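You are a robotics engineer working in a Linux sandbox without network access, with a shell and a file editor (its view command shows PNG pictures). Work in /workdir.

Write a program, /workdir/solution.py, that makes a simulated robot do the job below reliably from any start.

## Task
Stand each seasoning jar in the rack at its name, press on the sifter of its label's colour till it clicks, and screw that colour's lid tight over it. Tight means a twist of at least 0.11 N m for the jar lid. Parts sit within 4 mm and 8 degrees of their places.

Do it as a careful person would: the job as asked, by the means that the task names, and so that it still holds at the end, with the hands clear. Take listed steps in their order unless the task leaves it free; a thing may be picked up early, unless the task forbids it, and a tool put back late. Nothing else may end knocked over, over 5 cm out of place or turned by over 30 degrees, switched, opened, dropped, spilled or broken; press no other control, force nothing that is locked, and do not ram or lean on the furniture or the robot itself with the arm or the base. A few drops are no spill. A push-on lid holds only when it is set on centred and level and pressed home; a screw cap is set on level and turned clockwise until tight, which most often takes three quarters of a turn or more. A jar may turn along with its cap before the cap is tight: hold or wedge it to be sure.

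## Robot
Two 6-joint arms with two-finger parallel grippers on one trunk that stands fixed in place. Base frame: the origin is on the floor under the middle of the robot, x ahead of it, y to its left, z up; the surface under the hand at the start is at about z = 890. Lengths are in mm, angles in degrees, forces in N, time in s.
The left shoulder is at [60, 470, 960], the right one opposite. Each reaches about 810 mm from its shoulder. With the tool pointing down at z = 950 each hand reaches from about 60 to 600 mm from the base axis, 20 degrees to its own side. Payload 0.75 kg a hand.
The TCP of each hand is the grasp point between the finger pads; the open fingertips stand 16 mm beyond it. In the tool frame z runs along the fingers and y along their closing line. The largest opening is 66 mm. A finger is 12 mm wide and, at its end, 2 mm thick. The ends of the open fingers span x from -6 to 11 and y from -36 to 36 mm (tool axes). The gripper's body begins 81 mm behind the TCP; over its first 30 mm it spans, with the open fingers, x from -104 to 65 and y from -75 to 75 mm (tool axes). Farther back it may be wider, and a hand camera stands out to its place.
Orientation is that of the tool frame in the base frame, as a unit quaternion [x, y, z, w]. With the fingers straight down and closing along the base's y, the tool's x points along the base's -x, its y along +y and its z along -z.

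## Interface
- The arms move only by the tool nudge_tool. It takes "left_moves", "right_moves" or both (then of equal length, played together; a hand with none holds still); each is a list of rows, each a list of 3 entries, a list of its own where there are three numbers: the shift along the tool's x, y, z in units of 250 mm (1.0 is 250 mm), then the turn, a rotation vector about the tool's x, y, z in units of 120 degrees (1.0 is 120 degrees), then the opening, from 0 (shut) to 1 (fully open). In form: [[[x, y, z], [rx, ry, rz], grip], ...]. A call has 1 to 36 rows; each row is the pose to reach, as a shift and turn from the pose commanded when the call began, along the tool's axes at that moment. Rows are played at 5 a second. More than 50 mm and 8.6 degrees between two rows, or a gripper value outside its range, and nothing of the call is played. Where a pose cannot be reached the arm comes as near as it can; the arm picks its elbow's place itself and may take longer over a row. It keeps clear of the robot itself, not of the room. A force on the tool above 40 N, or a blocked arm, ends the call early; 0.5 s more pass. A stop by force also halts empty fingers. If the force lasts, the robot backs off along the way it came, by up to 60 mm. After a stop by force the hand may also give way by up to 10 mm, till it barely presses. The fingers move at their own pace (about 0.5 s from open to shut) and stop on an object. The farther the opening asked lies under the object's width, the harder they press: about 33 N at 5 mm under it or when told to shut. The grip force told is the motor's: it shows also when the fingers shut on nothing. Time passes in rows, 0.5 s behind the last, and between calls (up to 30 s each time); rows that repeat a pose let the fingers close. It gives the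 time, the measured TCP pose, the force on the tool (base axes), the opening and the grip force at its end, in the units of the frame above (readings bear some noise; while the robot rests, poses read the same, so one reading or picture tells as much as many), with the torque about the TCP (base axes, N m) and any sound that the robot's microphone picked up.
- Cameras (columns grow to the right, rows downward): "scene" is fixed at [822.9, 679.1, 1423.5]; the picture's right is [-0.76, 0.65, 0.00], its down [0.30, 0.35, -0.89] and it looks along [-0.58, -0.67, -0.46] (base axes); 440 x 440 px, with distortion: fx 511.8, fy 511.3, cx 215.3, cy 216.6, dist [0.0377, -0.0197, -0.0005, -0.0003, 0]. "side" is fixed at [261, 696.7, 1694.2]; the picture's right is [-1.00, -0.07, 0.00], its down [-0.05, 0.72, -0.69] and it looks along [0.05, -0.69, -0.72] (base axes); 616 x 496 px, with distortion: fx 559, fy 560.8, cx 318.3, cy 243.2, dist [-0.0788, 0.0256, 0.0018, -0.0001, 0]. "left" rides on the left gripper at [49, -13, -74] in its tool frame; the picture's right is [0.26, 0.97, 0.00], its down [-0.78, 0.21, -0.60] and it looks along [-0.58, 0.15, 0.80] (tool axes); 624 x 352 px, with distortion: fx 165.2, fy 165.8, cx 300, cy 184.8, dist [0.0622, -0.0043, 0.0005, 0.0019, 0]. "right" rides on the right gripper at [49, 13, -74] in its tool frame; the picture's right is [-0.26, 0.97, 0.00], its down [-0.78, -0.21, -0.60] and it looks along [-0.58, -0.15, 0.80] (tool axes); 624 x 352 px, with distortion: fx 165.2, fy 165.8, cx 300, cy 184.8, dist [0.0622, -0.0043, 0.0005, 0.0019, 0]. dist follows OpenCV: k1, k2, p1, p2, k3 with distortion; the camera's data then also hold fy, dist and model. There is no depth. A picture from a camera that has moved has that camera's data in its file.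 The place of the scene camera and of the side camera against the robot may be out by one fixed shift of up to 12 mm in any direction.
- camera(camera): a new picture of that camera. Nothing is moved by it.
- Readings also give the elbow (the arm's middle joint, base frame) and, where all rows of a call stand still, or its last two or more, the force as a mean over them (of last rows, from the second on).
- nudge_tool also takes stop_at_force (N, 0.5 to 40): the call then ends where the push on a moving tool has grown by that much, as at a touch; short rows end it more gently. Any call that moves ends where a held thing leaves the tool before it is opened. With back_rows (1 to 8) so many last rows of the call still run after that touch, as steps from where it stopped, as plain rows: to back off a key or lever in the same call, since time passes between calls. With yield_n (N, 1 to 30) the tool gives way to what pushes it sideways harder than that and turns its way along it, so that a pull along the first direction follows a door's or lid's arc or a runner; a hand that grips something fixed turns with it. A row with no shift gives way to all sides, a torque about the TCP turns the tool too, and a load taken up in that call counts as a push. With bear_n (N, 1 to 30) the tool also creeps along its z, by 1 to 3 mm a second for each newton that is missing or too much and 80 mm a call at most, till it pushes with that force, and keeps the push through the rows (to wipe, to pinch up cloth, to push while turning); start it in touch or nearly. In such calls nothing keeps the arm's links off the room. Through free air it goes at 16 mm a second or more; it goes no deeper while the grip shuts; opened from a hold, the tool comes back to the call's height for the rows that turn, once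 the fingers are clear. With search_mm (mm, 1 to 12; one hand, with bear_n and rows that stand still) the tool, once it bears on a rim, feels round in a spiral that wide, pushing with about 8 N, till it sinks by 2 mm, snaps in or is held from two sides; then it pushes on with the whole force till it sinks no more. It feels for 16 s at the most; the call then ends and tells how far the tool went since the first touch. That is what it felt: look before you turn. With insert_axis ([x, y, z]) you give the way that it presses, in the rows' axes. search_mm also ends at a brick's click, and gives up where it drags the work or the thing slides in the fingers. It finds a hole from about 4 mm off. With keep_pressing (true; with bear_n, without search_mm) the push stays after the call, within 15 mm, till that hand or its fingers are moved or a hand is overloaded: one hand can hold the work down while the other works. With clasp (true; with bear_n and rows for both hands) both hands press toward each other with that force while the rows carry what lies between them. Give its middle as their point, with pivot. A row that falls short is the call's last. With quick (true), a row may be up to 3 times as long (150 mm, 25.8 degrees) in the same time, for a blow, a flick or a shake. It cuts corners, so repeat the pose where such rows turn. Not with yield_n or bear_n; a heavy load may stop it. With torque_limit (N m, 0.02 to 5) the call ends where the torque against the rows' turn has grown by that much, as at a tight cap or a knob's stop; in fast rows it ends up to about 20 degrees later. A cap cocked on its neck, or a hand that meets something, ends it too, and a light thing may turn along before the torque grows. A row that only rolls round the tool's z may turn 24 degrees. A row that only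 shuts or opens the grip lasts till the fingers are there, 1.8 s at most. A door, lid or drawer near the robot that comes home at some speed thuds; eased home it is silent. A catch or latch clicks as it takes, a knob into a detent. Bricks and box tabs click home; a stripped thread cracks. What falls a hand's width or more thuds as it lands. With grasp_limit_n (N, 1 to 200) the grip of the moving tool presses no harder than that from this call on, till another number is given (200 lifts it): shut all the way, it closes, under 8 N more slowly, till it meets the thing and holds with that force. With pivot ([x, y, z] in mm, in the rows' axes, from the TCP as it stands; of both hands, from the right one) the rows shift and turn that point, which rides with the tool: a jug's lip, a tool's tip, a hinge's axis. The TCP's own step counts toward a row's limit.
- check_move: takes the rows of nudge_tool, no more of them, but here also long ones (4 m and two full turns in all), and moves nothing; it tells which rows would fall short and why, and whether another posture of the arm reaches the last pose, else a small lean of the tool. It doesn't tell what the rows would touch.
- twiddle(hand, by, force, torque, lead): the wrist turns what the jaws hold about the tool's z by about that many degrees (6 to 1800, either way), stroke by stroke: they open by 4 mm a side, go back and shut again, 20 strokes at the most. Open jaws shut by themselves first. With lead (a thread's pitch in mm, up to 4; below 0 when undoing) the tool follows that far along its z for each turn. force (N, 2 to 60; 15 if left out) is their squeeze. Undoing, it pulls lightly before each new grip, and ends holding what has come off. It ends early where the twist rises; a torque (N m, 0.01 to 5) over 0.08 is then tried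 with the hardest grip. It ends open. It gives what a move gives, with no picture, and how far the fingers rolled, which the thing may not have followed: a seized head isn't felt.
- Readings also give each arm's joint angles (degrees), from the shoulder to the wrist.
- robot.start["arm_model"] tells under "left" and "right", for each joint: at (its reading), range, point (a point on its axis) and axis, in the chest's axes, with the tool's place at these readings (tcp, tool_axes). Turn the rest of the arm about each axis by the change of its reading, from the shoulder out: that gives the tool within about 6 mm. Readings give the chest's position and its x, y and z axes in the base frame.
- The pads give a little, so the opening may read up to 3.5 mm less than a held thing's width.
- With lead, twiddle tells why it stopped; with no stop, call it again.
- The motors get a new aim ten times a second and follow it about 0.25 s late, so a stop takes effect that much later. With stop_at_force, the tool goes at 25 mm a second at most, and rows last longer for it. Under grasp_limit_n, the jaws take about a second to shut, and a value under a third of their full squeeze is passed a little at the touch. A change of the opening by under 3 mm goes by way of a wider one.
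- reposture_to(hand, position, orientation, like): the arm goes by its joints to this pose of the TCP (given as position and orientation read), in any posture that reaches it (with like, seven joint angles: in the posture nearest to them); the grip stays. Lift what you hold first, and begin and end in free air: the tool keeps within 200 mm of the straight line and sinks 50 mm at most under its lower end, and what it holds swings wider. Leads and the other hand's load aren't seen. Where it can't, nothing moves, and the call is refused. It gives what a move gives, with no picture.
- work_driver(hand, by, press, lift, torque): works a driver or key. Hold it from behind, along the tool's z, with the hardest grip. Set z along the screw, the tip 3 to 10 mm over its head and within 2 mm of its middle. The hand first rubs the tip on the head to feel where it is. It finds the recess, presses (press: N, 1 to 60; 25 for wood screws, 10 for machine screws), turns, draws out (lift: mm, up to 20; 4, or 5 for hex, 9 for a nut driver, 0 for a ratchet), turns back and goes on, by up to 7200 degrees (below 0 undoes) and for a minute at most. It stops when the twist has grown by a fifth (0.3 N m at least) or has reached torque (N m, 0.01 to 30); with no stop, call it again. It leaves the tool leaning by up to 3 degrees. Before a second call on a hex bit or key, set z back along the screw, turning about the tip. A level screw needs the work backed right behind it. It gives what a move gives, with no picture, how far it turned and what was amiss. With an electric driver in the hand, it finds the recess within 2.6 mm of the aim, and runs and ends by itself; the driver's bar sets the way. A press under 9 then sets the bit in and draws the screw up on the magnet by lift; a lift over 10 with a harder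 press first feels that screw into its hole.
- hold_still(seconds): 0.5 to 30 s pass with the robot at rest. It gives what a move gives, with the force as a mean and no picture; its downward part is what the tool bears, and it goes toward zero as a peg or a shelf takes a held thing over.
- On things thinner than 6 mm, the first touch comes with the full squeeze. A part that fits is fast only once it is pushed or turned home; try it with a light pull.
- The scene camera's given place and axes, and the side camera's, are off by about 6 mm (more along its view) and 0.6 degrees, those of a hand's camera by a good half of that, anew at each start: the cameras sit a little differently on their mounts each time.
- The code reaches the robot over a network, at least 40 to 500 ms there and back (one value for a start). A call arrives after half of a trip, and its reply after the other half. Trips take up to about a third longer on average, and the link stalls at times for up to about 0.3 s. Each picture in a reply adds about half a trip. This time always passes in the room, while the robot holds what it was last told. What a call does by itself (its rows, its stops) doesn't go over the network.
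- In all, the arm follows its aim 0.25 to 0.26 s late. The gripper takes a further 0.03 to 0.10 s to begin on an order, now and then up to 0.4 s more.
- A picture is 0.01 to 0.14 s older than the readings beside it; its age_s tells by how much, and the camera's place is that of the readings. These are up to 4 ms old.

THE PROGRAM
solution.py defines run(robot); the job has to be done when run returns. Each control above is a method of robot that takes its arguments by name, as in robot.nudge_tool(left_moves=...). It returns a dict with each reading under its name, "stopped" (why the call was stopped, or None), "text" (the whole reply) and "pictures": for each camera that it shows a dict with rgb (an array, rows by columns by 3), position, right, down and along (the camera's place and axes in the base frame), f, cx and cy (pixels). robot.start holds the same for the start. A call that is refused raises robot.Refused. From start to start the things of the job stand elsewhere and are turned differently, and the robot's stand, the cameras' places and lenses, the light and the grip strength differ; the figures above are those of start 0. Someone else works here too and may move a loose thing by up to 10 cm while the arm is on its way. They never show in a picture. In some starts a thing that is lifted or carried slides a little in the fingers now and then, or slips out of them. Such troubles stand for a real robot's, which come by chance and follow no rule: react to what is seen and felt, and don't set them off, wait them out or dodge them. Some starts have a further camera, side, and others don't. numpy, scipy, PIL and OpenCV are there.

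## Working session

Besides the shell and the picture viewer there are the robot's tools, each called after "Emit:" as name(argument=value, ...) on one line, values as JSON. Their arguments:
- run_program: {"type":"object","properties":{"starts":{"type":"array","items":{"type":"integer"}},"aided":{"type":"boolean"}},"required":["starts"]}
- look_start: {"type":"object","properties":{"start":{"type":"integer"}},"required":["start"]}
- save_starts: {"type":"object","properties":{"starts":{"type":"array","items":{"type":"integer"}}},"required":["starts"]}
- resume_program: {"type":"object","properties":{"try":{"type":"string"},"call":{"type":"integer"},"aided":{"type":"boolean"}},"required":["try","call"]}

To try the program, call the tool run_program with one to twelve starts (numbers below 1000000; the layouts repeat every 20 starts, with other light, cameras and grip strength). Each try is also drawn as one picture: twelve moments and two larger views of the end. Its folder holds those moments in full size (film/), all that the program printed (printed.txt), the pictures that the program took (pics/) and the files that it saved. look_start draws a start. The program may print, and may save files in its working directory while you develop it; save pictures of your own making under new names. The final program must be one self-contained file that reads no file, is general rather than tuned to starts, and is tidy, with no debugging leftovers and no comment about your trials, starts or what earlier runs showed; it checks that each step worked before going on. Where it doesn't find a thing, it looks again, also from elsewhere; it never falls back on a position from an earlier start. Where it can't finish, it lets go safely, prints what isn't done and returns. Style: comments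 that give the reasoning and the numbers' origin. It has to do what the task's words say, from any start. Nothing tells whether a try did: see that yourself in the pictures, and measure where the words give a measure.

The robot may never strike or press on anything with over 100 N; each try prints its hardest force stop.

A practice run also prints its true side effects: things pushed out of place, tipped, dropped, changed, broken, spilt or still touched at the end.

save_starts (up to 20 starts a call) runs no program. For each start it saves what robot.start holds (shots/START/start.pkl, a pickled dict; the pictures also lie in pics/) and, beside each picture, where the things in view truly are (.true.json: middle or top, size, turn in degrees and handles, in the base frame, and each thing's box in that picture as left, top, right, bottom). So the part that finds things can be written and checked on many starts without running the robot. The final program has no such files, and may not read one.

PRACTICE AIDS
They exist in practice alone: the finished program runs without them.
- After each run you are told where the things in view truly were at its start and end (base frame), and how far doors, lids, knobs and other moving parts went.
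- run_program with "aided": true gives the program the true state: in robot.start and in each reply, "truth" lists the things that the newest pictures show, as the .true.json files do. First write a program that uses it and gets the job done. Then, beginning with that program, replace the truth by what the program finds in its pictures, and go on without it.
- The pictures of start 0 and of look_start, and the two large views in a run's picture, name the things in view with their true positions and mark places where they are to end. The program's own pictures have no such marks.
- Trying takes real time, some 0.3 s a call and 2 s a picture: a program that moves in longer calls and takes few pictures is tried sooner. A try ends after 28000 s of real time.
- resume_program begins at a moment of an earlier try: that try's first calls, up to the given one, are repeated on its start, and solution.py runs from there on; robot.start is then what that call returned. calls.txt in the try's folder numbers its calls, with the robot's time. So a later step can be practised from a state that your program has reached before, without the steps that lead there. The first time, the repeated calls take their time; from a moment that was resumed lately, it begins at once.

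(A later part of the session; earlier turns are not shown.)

View /workdir/runs/031_start300/film.png

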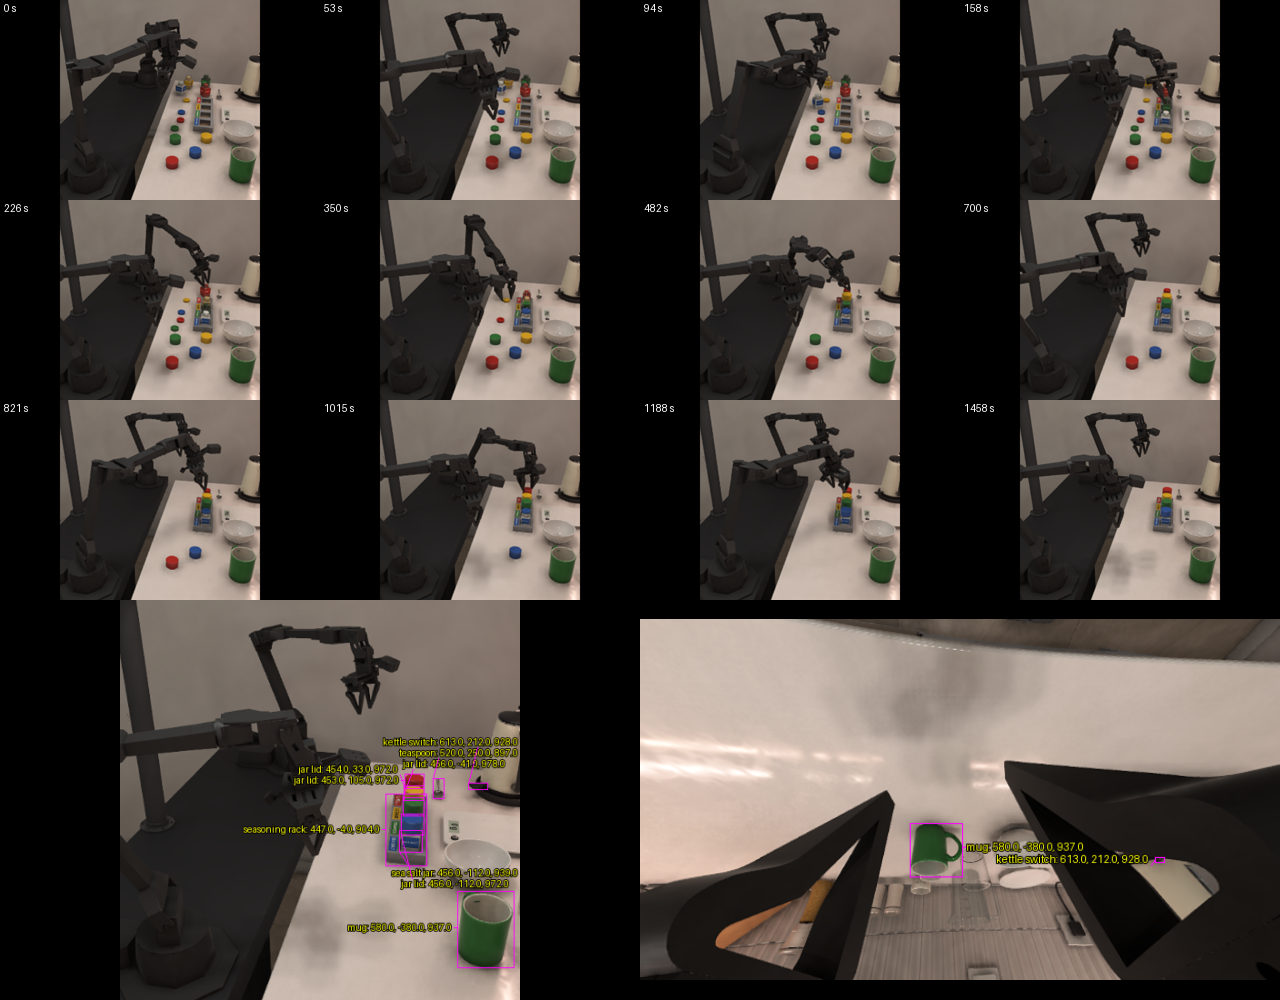

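```bash
cd /workdir && ls runs/031_start300 && wc -l runs/031_start300/calls.txt && cat src/h_job.py
```

```text
calls.txt
film
film.png
pics
printed.txt
solution.py
884 runs/031_start300/calls.txt
# --------------------------------------------------------------------------------------- job

HOVER = 45.0  # above a grip, the whole part shows ahead of the fingers
RISE = 7.0  # a load is lined up this far over a rim, more than the joints' steps scatter
# Heights over the jar's underside, measured in pictures: the underside of a sifter that has
# clicked, and that of a lid where it meets the thread and where it is tight.
SIFTER_HOME, THREAD_START, LID_HOME = 70.4, 65.5, 58.5
PITCH = 3.4  # the lid sinks by this in a turn
# The twist at which a stroke stops: the 0.11 N m asked, and nearly as much again since the
# motors' friction blurs the reading.  A grip of 24 N bears it, and still lets the lid find
# its own axis between the pads.
TWIST, LID_GRIP = 0.2, 24


def swung(T, axis, angle):
    """T turned about the upright line through a point."""
    return pose((0, 0, angle), axis) @ pose(at=-axis) @ T


class Job(Planner):
    def part(self, kind, colour):
        return self.locate(lambda: self.parts.get((kind, colour)))

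    def sees(self, arm, part, doubt=spreads(0.25, 0.3)):
        """Look whether a part is where it is thought to be, give or take a doubt.

        A load mostly sits fast, and a wider doubt would let it drift with the pictures' noise.
        So it counts as slid only if it fits worse than before, and clearly better farther off.
        """
        wanted, wide = max(THERE, part.seen - 0.12), spreads(4, 5) * (doubt > 0)
        self.scene.loosen(part, doubt, part.pinch)
        view = self.look(arm)
        if isinstance(part, Fallen) and not part.shown:  # seen from its end, it shows no label
            return True
        twin, screens = type(part)(part.colour, part.world()), self.things(part) + [arm.fingers]
        if part.seen < wanted and match(view, twin, screens, wide, 0.2) > part.seen + 0.08:
            self.scene.loosen(part, wide, part.pinch)
            self.look(arm)
        if part.seen < THERE:
            part.belief = 0
        return part.seen >= THERE

    def check(self, arm, part, *doubt):
        if not self.sees(arm, part, *doubt):
            raise Trouble(f"the {part} is not where it was thought to be")

    def approach(self, arm, part, grip):
        """Bring the open fingers round a part.  Someone may move it while they are on the way."""
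        planned = part.world()
        hover = raised(planned @ grip, HOVER)
        if type(part) is Jar:  # from straight above, its labels would show edge-on
            hover = pose(at=25 * np.cross((0, 0, 1), hover[:3, 1])) @ hover
        self.travel(arm, hover, part.opening)
        for height, tolerance in ((HOVER, 4), (0, 1.5)):
            self.check(arm, part, spreads(1.5, 2) * part.play)
            moved = inv(planned) @ part.world()
            if np.linalg.norm(moved[:3, 3]) > 12 or np.linalg.norm(turn_of(moved)) > 15 * DEG:
                raise Trouble(f"the {part} has been moved")
            goal = arm.within_reach(raised(part.world() @ grip, height))
            if apart(arm.tool.world(), goal) > 15:
                arm.go(goal, pace=15)
            if arm.settle(arm.tool, goal, spreads(tolerance, tolerance)) > 4:
                raise Trouble(f"the {arm.side} hand does not get to the {part}")
            if height:
                arm.go(part.world() @ grip, pace=15)

    def grasp(self, arm, part, grip):
        arm.clicked = False
        self.approach(arm, part, grip)
        arm.grip(0, grasp_limit_n=200)
        if not arm.holds(part):
            part.belief = 0
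            raise Trouble(f"the fingers missed the {part}")

    def hold(self, arm, part):
        self.scene.put(part, arm.tool, inv(arm.tool.world()) @ part.world(), np.zeros(6))
        arm.load = part

    def lift(self, arm, part):
        part.origin = levelled(part.world())
        self.hold(arm, part)
        arm.go(raised(arm.tool.world(), 20), pace=15)
        self.check(arm, part, spreads(1, 0.7))

    def release(self, arm, parent, local, doubt):
        """Open the fingers and leave upward; the part now rests at this pose."""
        part, arm.load = arm.load, None
        self.scene.put(part, parent, local, doubt)
        arm.play(arm.aims_along([arm.tool.world()] * 2), free=False)  # else the hand springs off
        arm.grip(part.opening)
        arm.go(raised(arm.tool.world(), 35), pace=15)

    def lower(self, arm, height):
        """Dip on until the load's underside is at this height; tells how much is left."""
        for _ in range(3):
            left = arm.load.world()[2, 3] - height
            if left > 0.8:
                arm.dip(left + 1.5, onward=True)
        self.sees(arm, arm.load)
        return arm.load.world()[2, 3] - height

    def set_down(self, arm, spot):
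        """The dips are gentle, so even a load that no longer shows well is put down."""
        part = arm.load
        self.travel(arm, raised(spot, 15) @ inv(part.local))
        self.sees(arm, part)
        arm.settle(part, arm.shoulder_arc(spot, 12), spreads(4, 2))
        arm.dip(max(1, part.world()[2, 3] - COUNTER - 3))
        self.lower(arm, COUNTER)
        self.release(arm, None, levelled(part.world()), spreads(3, 2) * part.play)
        self.look(arm)

    def fetch(self, part, goal):
        """Take a part in the hand that reaches goal(); gives that arm and the turned goal."""
        for _ in range(3):
            arm, grip, turn, spot = self.plan(self.locate(lambda: part), goal())
            self.grasp(arm, part, grip)
            self.lift(arm, part)
            if spot is None:
                return arm, lambda: goal() @ turn
            self.set_down(arm, spot @ turn)
        raise Trouble(f"the {part} did not get within reach")

    def line_up(self, arm, goal, rise):
        """Hold the load so that a dip by rise brings it to goal(); tells whether that worked."""
        part = arm.load
        arm.go(arm.shoulder_arc(goal(), rise) @ inv(part.local), pace=10)
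        # A jar has 1.4 mm and 3 degrees of play in its pocket, and the caps no more on the jar.
        tolerance = spreads((0.5, 0.5, 2.5), (1.2, 1.2, 0.8 if isinstance(part, Jar) else 5))
        for slack in (1.4, 1.6, 1.8, 2):
            arm.settle(part, arm.shoulder_arc(goal(), rise), tolerance)
            self.check(arm, part)
            miss = difference(part.world(), arm.shoulder_arc(goal(), rise))
            if np.abs(miss / tolerance).max() < slack:
                return True
        return False

    def put_in(self, arm, goal, onto, rim, depth):
        """Dip the load into or over a thing, whose rim it meets at this height above goal().

        It is sent on by depth below the rim, and is in once it has gone half of that.  A miss
        only rests it on the rim.  The pictures are least sure along the arm, so later tries
        aim a little short and a little beyond.
        """
        def aim():
            return pose(at=shift * outward) @ goal()

        def over_rim():
            return (part.world() - goal())[2, 3] - rim

        part, outward = arm.load, pose((0, 0, arm.bearing(goal()[:3, 3])))[:3, 0]
        self.travel(arm, raised(goal(), rim + RISE + 12) @ inv(part.local))
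        self.check(arm, part)
        if max(onto.seen, self.rack.seen) < THERE:
            self.rack.belief = 0
            raise Trouble(f"the {onto} is not where it was thought to be")
        for shift in (0, 0, 0, 0.9, -0.9, 0, 0, 1.6, -1.6):
            if not self.line_up(arm, aim, rim + RISE):
                continue
            arm.dip(max(1, over_rim() - 2.5))
            if np.hypot(*(part.world() - aim())[:2, 3]) > 1.6:  # another joint has slipped
                continue
            arm.dip(over_rim() + depth, onward=True)
            self.check(arm, part)
            if over_rim() < -depth / 2 or arm.clicked:
                return
        raise Trouble(f"the {part} does not fit the {onto}")

    def stand_up(self, fallen):
        """One move toward standing a fallen jar up."""
        upward = max(fallen.rolled(), key=lambda T: T[2, 2])
        base = upward @ Fallen.jar
        if tilt_of(base) < 7 * DEG:  # it has landed on its feet, be it in or on the rack
            level = min((0, Rack.floor, Rack.height), key=lambda z: abs(COUNTER + z - base[2, 3]))
            jar = Jar(fallen.colour, raised(levelled(base), level))
            self.parts[Jar, jar.colour] = self.scene.add(jar, spreads(3, 3) * jar.play)
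            jar.belief = fallen.belief
            return
        # A picture is least sure of distance; where the jar lies flat, the counter settles that.
        flat = tilt_of(upward) < 7 * DEG and abs(upward[2, 3] - COUNTER) < 7
        upward, fallen.play = (levelled(upward), Jar.play) if flat else (upward, Fallen.play)
        self.scene.put(fallen, None, upward, spreads(1, 1) * fallen.play)
        cost, arm, grip = self.best_grip(fallen, upward, NECK_GRIPS)
        at_end = cost < 8
        if not at_end:
            cost, arm, grip = self.best_grip(fallen, upward, BODY_GRIPS)
        if cost == np.inf:
            return self.make_room(fallen)
        self.grasp(arm, fallen, grip)
        if at_end and arm.fingers.gap > 2 * fallen.radius:  # the foot's edge gives no safe hold
            fallen.local = fallen.local @ pose((0, 0, np.pi))
            arm.grip(fallen.opening)
            return arm.go(raised(arm.tool.world(), 35), pace=15)
        self.lift(arm, fallen)
        if at_end:
            jar = Jar(fallen.colour, fallen.local @ Fallen.jar, arm.tool)
            jar.origin = fallen.origin
            arm.load = self.parts[Jar, jar.colour] = self.scene.add(jar, spreads(1, 1))
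        self.set_down(arm, self.spot_for(arm))

    def make_room(self, fallen):
        """Move aside the part that is nearest to a fallen jar, if it leaves a finger no room."""
        gaps = [(room(carry(part.world(), part.foot), [fallen], 25.0), part)
                for part in self.parts.values() if not (part.parent or isinstance(part, Fallen))]
        gap, part = min(gaps, key=lambda gap: gap[0], default=(25, None))
        arm = self.nearer_arm(fallen.world()[:3, 3])
        spots = [spot for _, spot in (self.free_spots(part, [arm]) if gap < 25 else [])
                 if np.linalg.norm((spot - fallen.world())[:2, 3]) > 110]
        if not spots:
            raise Trouble(f"no hand can take the {fallen}")
        arm, spot = self.fetch(part, lambda: spots[0])
        self.set_down(arm, spot())

    def standing_jar(self, colour):
        jar = self.part(Jar, colour)
        if isinstance(jar, Fallen):  # seen from one side, a label fits more than one attitude
            for turn in (-60, 60):
                self.look_at(jar.world()[:3, 3], turn)
        for _ in range(7):
            jar = self.part(Jar, colour)
            if not isinstance(jar, Fallen):
                return jar
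            self.stand_up(jar)
        raise Trouble(f"the {colour} jar does not stand up")

    def rack_jar(self, colour):
        jar, seat = self.standing_jar(colour), self.rack.seat(colour)
        self.locate(lambda: self.rack)
        if jar.parent is self.rack:
            return
        mouth = raised(seat, Rack.height - Rack.floor)
        way_in = carry(raised(self.rack.world() @ mouth, 5), np.vstack([jar.foot, jar.core]))
        if room(way_in, [part for part in self.things(jar) if part.belief]) < 0:
            raise Trouble(f"something lies over the {colour} pocket")
        arm, goal = self.fetch(jar, lambda: self.rack.world() @ mouth)
        self.put_in(arm, goal, self.rack, 0, 8)
        self.lower(arm, COUNTER + Rack.floor)  # if it binds, it slides home once it is let go
        self.release(arm, self.rack, seat, spreads((0.8, 0.8, 0.2), (0.3, 0.3, 2)))
        self.confirm(arm, jar)

    def confirm(self, arm, part):
        """See that a part has stayed where it was let go."""
        self.look(arm)
        if part.shown > 0.2 and part.seen < GONE:
            self.lose(part)
            raise Trouble(f"the {part} did not stay in its place")

    def lose(self, part):
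        """A part has gone; it is first sought right under where it was."""
        self.scene.put(part, None, levelled(part.world()), spreads(3, 4) * part.play)
        part.belief, part.fast, part.wound = 0, False, 0.0

    def leave_sifter(self, arm):
        sifter = arm.load
        self.release(arm, self.parts[Jar, sifter.colour], pose(at=(0, 0, SIFTER_HOME)),
                     spreads(0.3, (0.5, 0.5, 0)))
        sifter.fast = arm.clicked
        if not sifter.fast:  # it has sprung off again, and lies loose on the neck
            self.scene.loosen(sifter, spreads((1, 1, 3), (2, 2, 0)))
        self.confirm(arm, sifter)

    def try_pull(self, arm, jar):
        """Pull lightly on a sifter that gave no click: if the jar follows, it is fast already.

        The pull of 14 mm leaves the jar within its pocket, which is 18 mm deep.  Its labels
        then tell its height to some 2 mm.
        """
        start = arm.tool.world()
        arm.go(raised(start, 14), pace=5)
        halfway = raised(jar.world(), (arm.tool.world() - start)[2, 3] / 2)
        twin, screens = Jar(jar.colour, halfway), self.things(jar) + [arm.fingers]
        fit = match(arm.picture(), twin, screens, spreads((1, 1, 6), 1), 0.2)
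        if fit > CHANCE and twin.world()[2, 3] > halfway[2, 3]:
            arm.clicked = True
            arm.go(start, pace=5)

    def press_sifter(self, colour):
        sifter, jar = self.part(Sifter, colour), self.parts[Jar, colour]
        if sifter.fast:
            return
        self.locate(lambda: self.rack)
        if sifter.parent is jar:  # it is not lifted, since the grip alone may snap it on again
            arm, grip, *_ = self.plan(sifter, sifter.world())
            self.grasp(arm, sifter, grip)
            self.hold(arm, sifter)
        else:
            arm, mouth = self.fetch(sifter, lambda: raised(jar.world(), Jar.height))
            self.put_in(arm, mouth, jar, 0, 6)
        resting = arm.aim
        for force in (4, 8, 12, 16):  # much more would slide the fingers down the sifter
            if not arm.clicked:
                arm.play([resting + arm.pressing(arm.tool.world(), force)] * 3, free=False)
        if not arm.clicked:
            self.try_pull(arm, jar)
        if arm.clicked:
            self.leave_sifter(arm)
        if not sifter.fast:
            raise Trouble(f"the {sifter} is not fast")

    def screw_lid(self, colour):
        lid, jar = self.parts.get((Lid, colour)), self.parts[Jar, colour]
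        self.locate(lambda: self.rack)
        if not lid or lid.parent is not jar:
            lid = self.part(Lid, colour)
            self.set_lid(lid, jar)
        self.tighten(lid, jar)

    def set_lid(self, lid, jar):
        arm, thread = self.fetch(lid, lambda: raised(jar.world(), THREAD_START))
        rim = SIFTER_HOME + Sifter.height - THREAD_START
        self.put_in(arm, thread, jar, rim, rim + 1.5)
        if self.lower(arm, thread()[2, 3]) > 3.5:
            raise Trouble(f"the {lid} does not reach the thread")
        self.release(arm, jar, pose(at=(0, 0, THREAD_START)), spreads((0.5, 0.5, 1.5), (1, 1, 0)))
        self.confirm(arm, lid)

    def tighten(self, lid, jar):
        """Turn the lid in strokes.  The square pocket keeps the jar from turning along."""
        arm, grip, stroke = self.plan_strokes(lid)
        self.approach(arm, lid, grip)
        stops = 0
        for _ in range(int(1200 * DEG / stroke) + 2):
            arm.grip(0, free=False, grasp_limit_n=LID_GRIP)
            if not arm.holds(lid):
                raise Trouble(f"the fingers missed the {lid}")
            start, axis = arm.tool.world(), lid.world()[:3, 3]
            angles = np.linspace(0, stroke, int(stroke / (5 * DEG)) + 1)
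            arm.play(arm.aims_along([raised(swung(start, axis, -a), -PITCH * a / (2 * np.pi))
                                     for a in angles[1:]], 2), free=False, torque_limit=TWIST)
            turned = yaw_of(start @ inv(arm.tool.world()))
            stops = stops + 1 if arm.reply["stopped"] else 0
            arm.play(arm.aims_along([arm.tool.world()] * 2), free=False)
            arm.grip(lid.opening)
            lid.local[2, 3] = max(LID_HOME, lid.local[2, 3] - PITCH * turned / (2 * np.pi))
            lid.wound += turned
            # A cocked lid stops too, but early and high up; the thread is two turns long.
            down = lid.wound > 600 * DEG or lid.local[2, 3] < LID_HOME + 1.5
            if stops > 1 and turned < 30 * DEG and down:
                return arm.go(raised(arm.tool.world(), 35), pace=15)
            home = lid.world() @ grip
            angles = np.linspace(turned, 0, int(abs(turned) / (7 * DEG)) + 2)
            arm.play(arm.aims_along([swung(home, axis, -a) for a in angles] + [home]))
            self.check(arm, lid, spreads((0.2, 0.2, 0.5), 0))
            arm.settle(arm.tool, lid.world() @ grip, spreads(2, 2))
        raise Trouble(f"the {lid} does not come tight")

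    def free_hands(self):
        """After a trouble: put down what is still held, open, and rise clear."""
        for arm in self.arms:
            if isinstance(arm.load, Sifter) and arm.clicked:
                self.leave_sifter(arm)
            elif arm.load and arm.holds(arm.load):
                # If something blocks the load, it is let go there rather than pushed again.
                with contextlib.suppress(Trouble, arm.robot.Refused):
                    self.set_down(arm, self.spot_for(arm))
            if arm.load:
                self.lose(arm.load)
                arm.load = None
            if arm.opening == 0:
                arm.grip(OPEN)
            if arm.tool.world()[2, 3] < CRUISE - 5:
                arm.go(raised(arm.tool.world(), CRUISE - arm.tool.world()[2, 3]), pace=15)

    def withdraw(self):
        for arm in self.arms:
            self.park(arm)

    def attempt(self, veers, step, *arguments):
        """Try a step once for each veer, each time from free hands; tells whether it was done."""
        for veer in veers:
            self.veer = veer * DEG
            try:
                self.free_hands()
                step(*arguments)
                return True
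            except (Trouble, self.arms[0].robot.Refused) as trouble:
                print(*step.__name__.split("_"), *arguments, "-", trouble)
        return False


def run(robot):
    job = Job(robot)
    if not job.attempt((0, 0), job.survey):
        print("Not done: nothing was moved, since the rack was not found.")
        return
    far_first, inner_first = job.orders()
    failed = set()
    for step, colours, lack in ((job.rack_jar, far_first, "is not in the rack"),
                                (job.press_sifter, far_first, "has no sifter"),
                                (job.screw_lid, inner_first, "has no tight lid")):
        left = [colour for colour in colours if colour not in failed]
        # A part that is hemmed in gets a second round, when the others are out of the way.
        for veers in ((0, 0, 40, -40), (0, 70, -70, 0)):
            left = [colour for colour in left if not job.attempt(veers, step, colour)]
        for colour in left:
            failed.add(colour)
            print(f"Not done: the {colour} jar {lack}; any later step on it is left out.")
    job.attempt((0, 0), job.withdraw)
```

```bash
cd /workdir && head -3 runs/031_start300/calls.txt | cut -c1-300; awk '{print}' runs/031_start300/calls.txt | cut -c1-220 | sed -n 330,440p; ls runs/031_start300/pics | wc -l
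```

```text
1 2.8 s nudge_tool
2 5.4 s nudge_tool
3 5.6 s camera
330 433.0 s nudge_tool
331 434.1 s nudge_tool
332 435.8 s nudge_tool
333 437.4 s nudge_tool
334 437.6 s camera
335 442.4 s nudge_tool
336 446.0 s nudge_tool
337 446.2 s camera
338 448.3 s nudge_tool
339 448.4 s camera
340 450.4 s nudge_tool
341 451.6 s nudge_tool
342 451.8 s camera
343 456.4 s nudge_tool
344 456.6 s camera
345 458.1 s nudge_tool
346 459.1 s nudge_tool
347 460.2 s nudge_tool
348 461.4 s nudge_tool
349 462.7 s nudge_tool
350 462.8 s camera
351 464.5 s nudge_tool
352 466.2 s nudge_tool
353 466.3 s camera
354 466.7 s camera
355 467.9 s nudge_tool
356 469.4 s nudge_tool
357 471.1 s nudge_tool
358 471.2 s camera
359 477.2 s nudge_tool
360 481.6 s nudge_tool
361 481.8 s camera
362 483.9 s nudge_tool
363 484.0 s camera
364 485.7 s nudge_tool
365 487.2 s nudge_tool
366 493.1 s nudge_tool
367 494.1 s nudge_tool
368 495.8 s nudge_tool
369 500.6 s nudge_tool
370 500.8 s camera
371 502.5 s nudge_tool
372 504.4 s nudge_tool
373 512.9 s nudge_tool
374 513.9 s nudge_tool
375 515.6 s nudge_tool
376 520.5 s nudge_tool
377 520.7 s camera
378 522.4 s nudge_tool
379 524.4 s nudge_tool
380 531.8 s nudge_tool
381 532.9 s nudge_tool
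382 535.0 s nudge_tool
383 539.8 s nudge_tool
384 540.0 s camera
385 541.3 s nudge_tool
386 543.3 s nudge_tool
387 550.4 s nudge_tool
388 551.4 s nudge_tool
389 553.1 s nudge_tool
390 557.9 s nudge_tool
391 558.1 s camera
392 559.6 s nudge_tool
393 560.9 s nudge_tool
394 562.8 s nudge_tool
395 568.7 s nudge_tool
396 569.7 s nudge_tool
397 571.9 s nudge_tool
398 576.7 s nudge_tool
399 576.9 s camera
400 578.4 s nudge_tool
401 580.1 s nudge_tool
402 587.4 s nudge_tool
403 588.5 s nudge_tool
404 590.6 s nudge_tool
405 593.9 s nudge_tool
406 594.0 s camera
407 595.7 s nudge_tool
408 597.9 s nudge_tool
409 599.1 s nudge_tool
410 600.2 s nudge_tool
411 602.3 s nudge_tool
412 603.9 s nudge_tool
413 609.1 s nudge_tool
414 612.0 s nudge_tool
415 612.1 s camera
416 614.2 s nudge_tool
417 614.3 s camera
418 615.8 s nudge_tool
419 616.8 s nudge_tool
420 618.1 s nudge_tool
421 619.4 s nudge_tool
422 619.5 s camera
423 624.2 s nudge_tool
424 624.3 s camera
425 624.8 s camera
426 626.5 s nudge_tool
427 627.9 s nudge_tool
428 629.4 s nudge_tool
429 630.5 s nudge_tool
430 631.5 s nudge_tool
431 633.2 s nudge_tool
432 634.8 s nudge_tool
433 634.9 s camera
434 636.9 s nudge_tool
435 638.3 s nudge_tool
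436 640.0 s nudge_tool
437 640.1 s camera
438 643.8 s nudge_tool
439 643.9 s camera
440 650.0 s nudge_tool
582
```

```bash
cd /workdir && cat src/f_bench.py
```

```text
# ----------------------------------------------------------------------------------- looking

# Where the left hand looks from (TCP, heading and lean in degrees); the right one mirrors it.
# Together the views cover the counter within reach, from above all that stands there, and
# their postures differ enough to show each joint's error.  The first ones span the middle.
STATIONS = [((360, 130, 1120), -20, 25), ((440, 130, 1110), -15, 25), ((400, 60, 1060), -70, 30),
            ((290, 130, 1080), -20, 10), ((280, 300, 1080), -20, 10), ((350, 340, 1090), -10, 15),
            ((420, 340, 1090), -10, 20), ((490, 320, 1080), -10, 30)]
PARKED = ((300, 380, 1080), -20, 10)  # clear of the other arm's work
CRUISE = 1005.0  # the lowest TCP on a way: a hand passes over crockery, a jar over the rack
BENDS = (0, 35, -35, 70, -70)  # how far a way may swerve round a tall thing
SHIFTS = [(0, 0, 0), (-40, -50, -20), (-30, 50, -10)]  # of the stations, from sweep to sweep
# In pictures a true fit scores 0.75 as a rule and 0.5 at the worst.  The best wrong fit of a
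# wide search gets up to 0.6, and an outline that its thing has left 0.3.
CHANCE, THERE, GONE = 0.5, 0.42, 0.3
SURE = 0.3  # the belief to act on: two good views, or a few fair ones


def station(side, at, heading, lean):
    sign = 1 if side == "left" else -1
    return tool_pose(np.multiply(at, (1, sign, 1)), sign * heading * DEG, lean * DEG)


class Bench:
    """The two arms, and what their cameras have shown of the things on the counter."""

    def __init__(self, robot):
        self.scene = Scene()
        self.arms = [Arm(robot, side, self.scene) for side in SHOULDER]
        self.rack, self.parts = None, {}  # parts by kind and colour
        self.shifts = itertools.cycle(SHIFTS)
        self.ground = []  # places where things have stood, so that the counter lies between them

    def things(self, but=None):
        return [thing for thing in [self.rack, *self.parts.values()] if thing and thing is not but]

    def nearer_arm(self, at):
        return min(self.arms, key=lambda arm: np.linalg.norm(at - SHOULDER[arm.side]))

    def travel(self, arm, goal, opening=None):
        """Go to a pose, as low as the things between allow: a slipping load then falls least."""
        for other in self.arms:
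            if other is not arm:
                self.park(other)
        points = arm.fingers.points(max(arm.opening, opening or 0))
        if arm.load:
            points = np.vstack([points, carry(arm.load.local, arm.load.foot)])
        start = arm.tool.world()
        across = pose((0, 0, np.arctan2(*(goal - start)[1::-1, 3])))[:3, 1]
        for height, bend in itertools.product(np.arange(CRUISE, CRUISE + 120, 8), BENDS):
            a, b = (raised(T, max(0, height - T[2, 3])) for T in (start, goal))
            middle = pose(at=bend * across) @ arm.path(a, b, [0.5])[0]
            corners = [a, middle, b] if bend else [a, b]
            # Only a load is worth a detour, and not toward the kitchen's things at the back.
            if bend and not (arm.load and middle[0, 3] < max(a[0, 3], b[0, 3])):
                continue
            way = [arm.within_reach(T) for leg in itertools.pairwise(corners)
                   for T in arm.path(*leg, np.linspace(0, 1, 30))]
            if room(np.array([carry(T, points) for T in way]), self.things(arm.load)).min() > 13:
                break
        else:
            corners = [a, b]
        arm.go(*corners, goal, opening=opening)

    def park(self, arm):
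        now, goal = arm.tool.world(), station(arm.side, *PARKED)
        if apart(now, goal) > 80:
            arm.go(raised(now, max(0, goal[2, 3] - now[2, 3])), goal)

    def look(self, arm):
        """Take a picture, correct all that it shows, and seek what is missing in it."""
        view = arm.picture()
        if arm.opening > 0:
            self.scene.update(view, arm.camera, [arm.fingers], [])
        if not (arm.calibrated and self.rack.belief):
            self.find_rack(arm, view)
        if not arm.calibrated:
            return view
        near = [thing for thing in self.things() if thing.in_sight > np.linalg.norm(
            carry(thing.world(), np.array([0, 0, thing.height / 2])) - view.pose[:3, 3])]
        for thing in self.things():
            thing.seen = thing.shown = 0.0
        self.scene.update(view, arm.camera, near, self.things() + [arm.fingers])
        for thing in near:
            thing.belief = np.clip(thing.belief + thing.shown * (thing.seen - CHANCE), 0, 1)
            if thing.shown > 0.6 and thing.seen < GONE:
                thing.belief = 0
        self.discover(arm, view)
        return view

    def find_rack(self, arm, view):
        """The rack lies level on the counter, so one view of it also places the camera."""
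        # A rack turned the wrong way round, its plates right, can score as much as 0.74.
        fits, wanted = rack_candidates(view, [arm.fingers]), 0.77
        if arm.calibrated:
            racked = [part for part in self.parts.values() if part.root() is self.rack]
            fits, wanted = moved_racks(view, self.rack, racked, [arm.fingers]), 0.65
        score, found = max(fits, key=lambda fit: fit[0], default=(0, None))
        if score < wanted:
            return
        there = found.world()
        if not self.rack:
            self.rack = self.scene.add(found, np.zeros(6))
        if not self.rack.belief:
            self.scene.put(self.rack, None, levelled(there), spreads((50, 50, 0), (0, 0, 10)))
        self.scene.sighted(self.rack, arm.camera, there, spreads(2, (2, 1, 0.7)))
        view.pose, arm.calibrated, self.rack.belief = arm.camera.world(), True, SURE

    def discover(self, arm, view):
        """Seek the parts that are still unknown, in doubt, or gone from their places."""
        sure = [thing for thing in self.things() if thing.belief >= SURE or thing.parent]
        screens, fits = sure + [arm.fingers], []
        for kind, colour in itertools.product((Jar, Sifter, Lid), HUES):
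            if self.parts.get((kind, colour)) not in sure:
                fits += [(*fit, kind) for fit in candidates(view, kind, colour, screens)]
                if kind is Jar and self.ground:  # after the survey, it may have fallen
                    fits += [(*fit, kind) for fit in fallen_candidates(view, colour, screens)]
        for score, found, kind in sorted(fits, key=lambda fit: -fit[0]):
            key, there = (kind, found.colour), found.world()
            free = room(carry(there, found.core), sure, 30.0) > found.radius - 4
            known = self.parts.get(key)
            if free and known not in sure and score - CHANCE > 0.1 + (known.belief if known else 0):
                if type(known) is not type(found):
                    self.parts[key] = self.scene.add(found, np.zeros(6))
                part = self.parts[key]
                part.play = found.play
                self.scene.put(part, None, there, spreads(20, 20) * part.play)
                # The fit tells nothing of the motions that the counter was taken to rule out.
                self.scene.sighted(part, arm.camera, there,
                                   np.where(part.play, spreads(2, 4) * part.play, spreads(50, 90)))
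                part.belief = min(score - CHANCE, 0.8 * SURE)  # one view alone can deceive
                sure.append(part)

    def look_from(self, arm, T):
        self.travel(arm, T, OPEN)
        self.look(arm)

    def look_at(self, at, turn):
        """Look at a place from the nearer arm, so that it shows ahead of the fingers."""
        arm = self.nearer_arm(at)
        heading = arm.bearing(at) + turn * DEG
        self.look_from(arm, tool_pose((at[0] - 60 * np.cos(heading), at[1] - 60 * np.sin(heading),
                                       COUNTER + 180), heading, 25 * DEG))

    def sweep(self):
        """Look from each station in turn; the caller stops when it has seen enough."""
        shift = next(self.shifts)
        for arm in self.arms:
            for at, heading, lean in STATIONS:
                yield self.look_from(arm, station(arm.side, np.add(at, shift), heading, lean))

    def survey(self):
        """Look over the whole counter.  Only the rack calibrates an arm, so it must be found."""
        for _ in range(2):
            list(self.sweep())
            if all(arm.calibrated for arm in self.arms):
                self.ground = [thing.world()[:2, 3] for thing in self.things()
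                               if thing.belief >= SURE]
                return
        raise Trouble("the rack was not found")

    def locate(self, find):
        """The thing that find() gives, once it is surely where it is thought to be."""
        for number, _ in enumerate(itertools.chain([None], self.sweep())):
            thing = find()
            if thing and (thing.belief or not number):
                for turn in (0, 45, -45):
                    if thing.belief < SURE:
                        self.look_at(thing.world()[:3, 3], turn)
                if thing.belief >= SURE:
                    return thing
        raise Trouble("it was not found")
```

```bash
cd /workdir && cat src/e_arm.py
```

```text
# -------------------------------------------------------------------------------------- arms

OPEN = 66.0  # the largest opening
REACH = 596.0  # shoulder to wrist; the elbow is straight at 606
# The joints' springs (N mm per radian), and how exactly each comes to rest on a small step.
STIFFNESS = np.array([43, 265, 227, 10.4, 37.1, 10.4]) * 1000
SCATTER = np.array([0.12, 0.25, 0.25, 0.15, 0.2, 0.15]) * DEG


def give(q):
    """How far each joint sags below its aim, and the half width of its friction's dead band.

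    Both were measured by comparing aims and readings.  Shoulder and elbow bear the part of the
    arm's weight that the motors don't make up for, and their friction grows with it.
    """
    frames = links(q)
    down = np.cross(frames[1][:3, 1], (0, 0, 1))  # a lever along this turns the joints downward
    elbow = down @ (1.48 * frames[2][:3, 2] + 1.5 * frames[6][:3, 2] - 1.62 * frames[6][:3, 0])
    shoulder = elbow + 3.57 * down @ frames[1][:3, 2]
    sag = -np.array([0, shoulder, elbow, 0, 0, 0]) * 1000 / STIFFNESS
    band = [0.22, 0.14 + 0.096 * abs(shoulder), 0.14 + 0.118 * abs(elbow), 0.16, 0.16, 0.28]
    return sag, np.array(band) * DEG


def read_pose(reply, side):
    T = pose(at=reply[side + "_position"])
    T[:3, :3] = Rotation.from_quat(reply[side + "_orientation"]).as_matrix()
    return T


def read_joints(reply, side):
    """The six joint angles.  They come rounded to 0.1 degrees; the TCP's reading refines them."""
    q = np.delete(reply[side + "_joint angles"], 2) * DEG  # the third of the seven is a dummy
    if side == "left":
        q *= (-1, 1, 1, -1, 1, -1)  # that arm counts its rolls the other way round
    told, now = pose(at=-SHOULDER[side]) @ read_pose(reply, side), links(q)[-1]
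    scale = 1 / spreads(0.1, 0.05)
    J = scale[:, None] * adjoint(pose(at=-now[:3, 3])) @ screws(q)
    miss = scale * difference(now, told)
    return q + np.linalg.solve(J.T @ J + np.eye(6) / (0.03 * DEG) ** 2, J.T @ miss)


def blend(a, b, share):
    """The pose that share of the way from a to b."""
    T = pose(turn_of(b @ inv(a)) * share) @ a
    T[:3, 3] = a[:3, 3] + (b[:3, 3] - a[:3, 3]) * share
    return T


def raised(T, by):
    return pose(at=(0, 0, by)) @ T


def apart(a, b):
    """How far two poses lie apart; a turn counts as in the rows' limit, 8.6 degrees as 50 mm."""
    return max(np.linalg.norm(b[:3, 3] - a[:3, 3]), np.linalg.norm(turn_of(b @ inv(a))) * 333)


class Trouble(Exception):
    """A step went otherwise than planned."""


class Arm:
    """One arm, moved by where its hand truly is.  Sag and friction are allowed for by joint."""

    def __init__(self, robot, side, scene):
        self.robot, self.side, self.scene = robot, side, scene
        # The errors to expect: 2 to 6 degrees at the hand and some 4 mm in the camera's mount,
        # by the task; the hand's own frame takes the encoders' rounding, anew after each move.
        self.base = scene.add(Frame(None, pose(at=SHOULDER[side])), spreads(4, (0.4, 0.4, 0)))
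        self.joints = scene.add(Joints(self.base), np.full(6, 3 * DEG))
        self.tool = scene.add(Frame(self.joints), np.zeros(6))
        mount = inv(read_pose(robot.start, side)) @ View(robot.start["pictures"][side]).pose
        self.camera = scene.add(Frame(self.tool, mount), spreads(4, 0.35))
        self.fingers = Fingers(self.tool)
        self.opening, self.load, self.calibrated = OPEN, None, False
        self.clicked = False  # whether the sifter that it last reached for is fast on its jar
        self.take(robot.start)
        self.aim = self.joints.read + give(self.joints.read)[0]

    def take(self, reply):
        """Take over the readings of a reply."""
        before = self.tool.world()
        self.joints.read = read_joints(reply, self.side)
        self.joints.correct(np.zeros(6))
        self.fingers.open_to(reply[self.side + "_finger_gap"])
        self.scene.put(self.tool, self.joints, np.eye(4), spreads(0.25, 0.06))
        # The errors change a little with posture, the more the farther the arm has gone.
        gone = np.linalg.norm((self.tool.world() - before)[:3] * (150, 150, 150, 1))
        self.scene.loosen(self.joints, np.full(6, 0.003 * np.sqrt(gone) * DEG))
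        self.reply = reply
        sound = str(reply.get("heard"))  # a sifter snaps on, and pops when it comes off
        if "snap" in sound or "pop" in sound:
            self.clicked = sound.rfind("snap") > sound.rfind("pop")

    def picture(self):
        """A new view from the hand's camera, placed by the filter."""
        view = View(self.robot.camera(camera=self.side)["pictures"][self.side])
        view.pose = self.camera.world()
        return view

    def stretch(self, T):
        """The distance from shoulder to wrist with the TCP at T."""
        return np.linalg.norm(T[:3, 3] - HAND * T[:3, 2] - self.base.local[:3, 3])

    def bearing(self, at):
        return np.arctan2(*(at[:2] - SHOULDER[self.side][:2])[::-1])

    def within_reach(self, T):
        """T, drawn level toward the shoulder as far as the arm's length demands."""
        wrist = T[:3, 3] - HAND * T[:3, 2] - self.base.local[:3, 3]
        spare = np.sqrt((REACH + 3) ** 2 - wrist[2] ** 2) / np.hypot(*wrist[:2]) - 1
        return pose(at=np.append(wrist[:2] * min(spare, 0), 0)) @ T

    def readings_for(self, T):
        local = inv(self.base.local) @ self.within_reach(T) @ inv(self.tool.local)
        return joints_for(local) - self.joints.error

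    def path(self, a, b, shares):
        """Poses along the straight line from a to b.

        A wide turn follows the joints: the short way round may lead past the wrist's stop.
        """
        poses = [blend(a, b, share) for share in shares]
        ends = np.array([self.readings_for(T) for T in (a, b)]) + self.joints.error
        if np.ptp(ends, axis=0).max() > 100 * DEG:
            for T, share in zip(poses, shares):
                T[:3, :3] = (self.base.local @ links((1 - share, share) @ ends)[-1])[:3, :3]
        return poses

    def wind_up(self):
        """How far each joint's aim pulls on it now."""
        return self.aim - self.joints.read - give(self.joints.read)[0]

    def play(self, aims, opening=None, free=True, **options):
        """Send the joints' aims as rows.  Free: the hand touches nothing at the end."""
        self.opening = self.opening if opening is None else opening
        steps = [q for a, b in zip([self.aim] + aims, aims)
                 for q in np.linspace(a, b, 2 + int(apart(links(a)[-1], links(b)[-1]) / 45))[1:]]
        for first in range(0, len(steps), 36):
            some, start = steps[first:first + 36], inv(links(self.aim)[-1])
            rows = [[(T[:3, 3] / 250).tolist(), (turn_of(T) / DEG / 120).tolist(),
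                     self.opening / OPEN] for T in (start @ links(q)[-1] for q in some)]
            self.take(self.robot.nudge_tool(**{self.side + "_moves": rows}, **options))
            self.aim = some[-1]
            if self.reply["stopped"]:
                break
        if free or self.reply["stopped"]:
            # A free joint rests within its dead band, so any more is an error of the reckoning.
            # A stop leaves the joints about as slack.
            pull, band = self.wind_up(), give(self.joints.read)[1]
            self.aim = self.aim - pull + np.clip(pull, -band, band)
        if self.load and not self.holds(self.load):
            raise Trouble(f"the {self.load} left the fingers")
        if self.reply["stopped"] and "torque_limit" not in options:
            raise Trouble(f"the {self.side} arm was stopped: {self.reply['stopped']}")

    def holds(self, part):
        """The opening may read 3.5 mm under a held thing's width, by the task."""
        return abs(self.fingers.gap - 2 * part.radius) < 5.5

    def aims_along(self, poses, push=0.0):
        """Aims that lead through the poses, pressing down with a force (N) at the TCP."""
        q, pull, aims = self.joints.read, self.wind_up(), []
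        for T, force in zip(poses, np.broadcast_to(push, len(poses))):
            q, before = self.readings_for(T), q
            sag, band = give(q)
            pull = np.clip(pull + 4 * (q - before), -band, band)
            aims.append(q + sag + pull + self.pressing(T, force))
        return aims

    def pressing(self, T, force):
        """What the joints' aims must lead by, to press straight down at T."""
        wrench = np.array([0, 0, -force, *np.cross(T[:3, 3], (0, 0, -force))])
        return self.joints.motion().T @ wrench / STIFFNESS

    def go(self, *way, pace=32.0, opening=None, free=True):
        """Go straight from pose to pose, easing in and out, by at most pace mm a row."""
        poses = []
        for a, b in zip((self.tool.world(),) + way, way):
            count = int(1.5 * apart(a, b) / pace + 0.9)
            shares = np.linspace(0, 1, count + 1)[1:]
            poses += self.path(a, b, shares**2 * (3 - 2 * shares))
        self.play(self.aims_along(poses + [way[-1]]), opening, free)

    def grip(self, opening, free=True, **options):
        """Move the fingers alone."""
        self.play([self.aim] * 2, opening, free, **options)

    def step(self, change):
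        """Aims that turn some joints by small angles and leave the others as they are.

        The light joints jump once they break loose, so their aims lead by less than the band.
        """
        q = self.joints.read + change
        sag, band = give(q)
        lead = np.sign(change) * band * (1, 1, 0.5, 0.5, 0.3, 0.7)
        aim = q + sag + np.where(change != 0, lead, self.wind_up())
        count = 1 + int(np.abs(aim - self.aim).max() / (0.7 * DEG))
        return list(np.linspace(self.aim, aim, count + 1)[1:]) + [aim]

    def settle(self, body, goal, tolerance):
        """Bring the hand, or what it holds, to a pose within tolerances along the goal's axes.

        Each joint that moves stops a little off, so each try moves only the set of joints that
        is likely to leave the least error.  Returns that error, in tolerances.
        """
        for attempt in range(7):
            now = body.world()
            scale = np.kron(np.eye(2), goal[:3, :3].T) / tolerance[:, None]
            miss = scale @ difference(now, goal)
            J = scale @ adjoint(pose(at=-now[:3, 3])) @ self.joints.motion()
            if np.abs(miss).max() < 1 or attempt == 6:
                return np.abs(miss).max()
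            options = []
            for used in itertools.product((0, 1), repeat=6):
                # The damping keeps the steps short where the arm is nearly straight.
                K = J * used
                change = np.linalg.solve(K.T @ K + np.eye(6) / (4 * DEG) ** 2, K.T @ miss) * used
                left = np.sum((miss - J @ change) ** 2) + np.sum((K * SCATTER) ** 2)
                if any(used):
                    options.append((left, change))
            self.play(self.step(min(options, key=lambda option: option[0])[1]))

    def shoulder_arc(self, T, rise):
        """T turned about the shoulder's level axis until it is higher by rise (mm).

        The counter is about as high as the shoulder, so this one joint moves the hand nearly
        straight up and down, while friction holds all that the other five have lined up.
        """
        out = T[:3, 3] - self.base.local[:3, 3]
        axis = np.cross(out, (0, 0, 1)) / np.hypot(*out[:2])
        hub = self.base.local[:3, 3]
        return pose(axis * rise / np.hypot(*out[:2]), hub) @ pose(at=-hub) @ T

    def dip(self, by, onward=False):
        """Lower the hand by the shoulder alone.

        A first dip has to take up the friction, and so ends some 2 mm off.  An onward one finds
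        the joint wound up and is exact; where it meets something, it presses by under 1 N a mm.
        """
        lever = np.hypot(*(self.tool.world()[:2, 3] - self.base.local[:2, 3]))
        change = np.array([0, by / lever, 0, 0, 0, 0])
        if onward:
            shares = np.append(np.linspace(0, 1, 2 + int(by / 5))[1:], 1)
            self.play([self.aim + share * change for share in shares], free=False)
        else:
            self.play(self.step(change))
```

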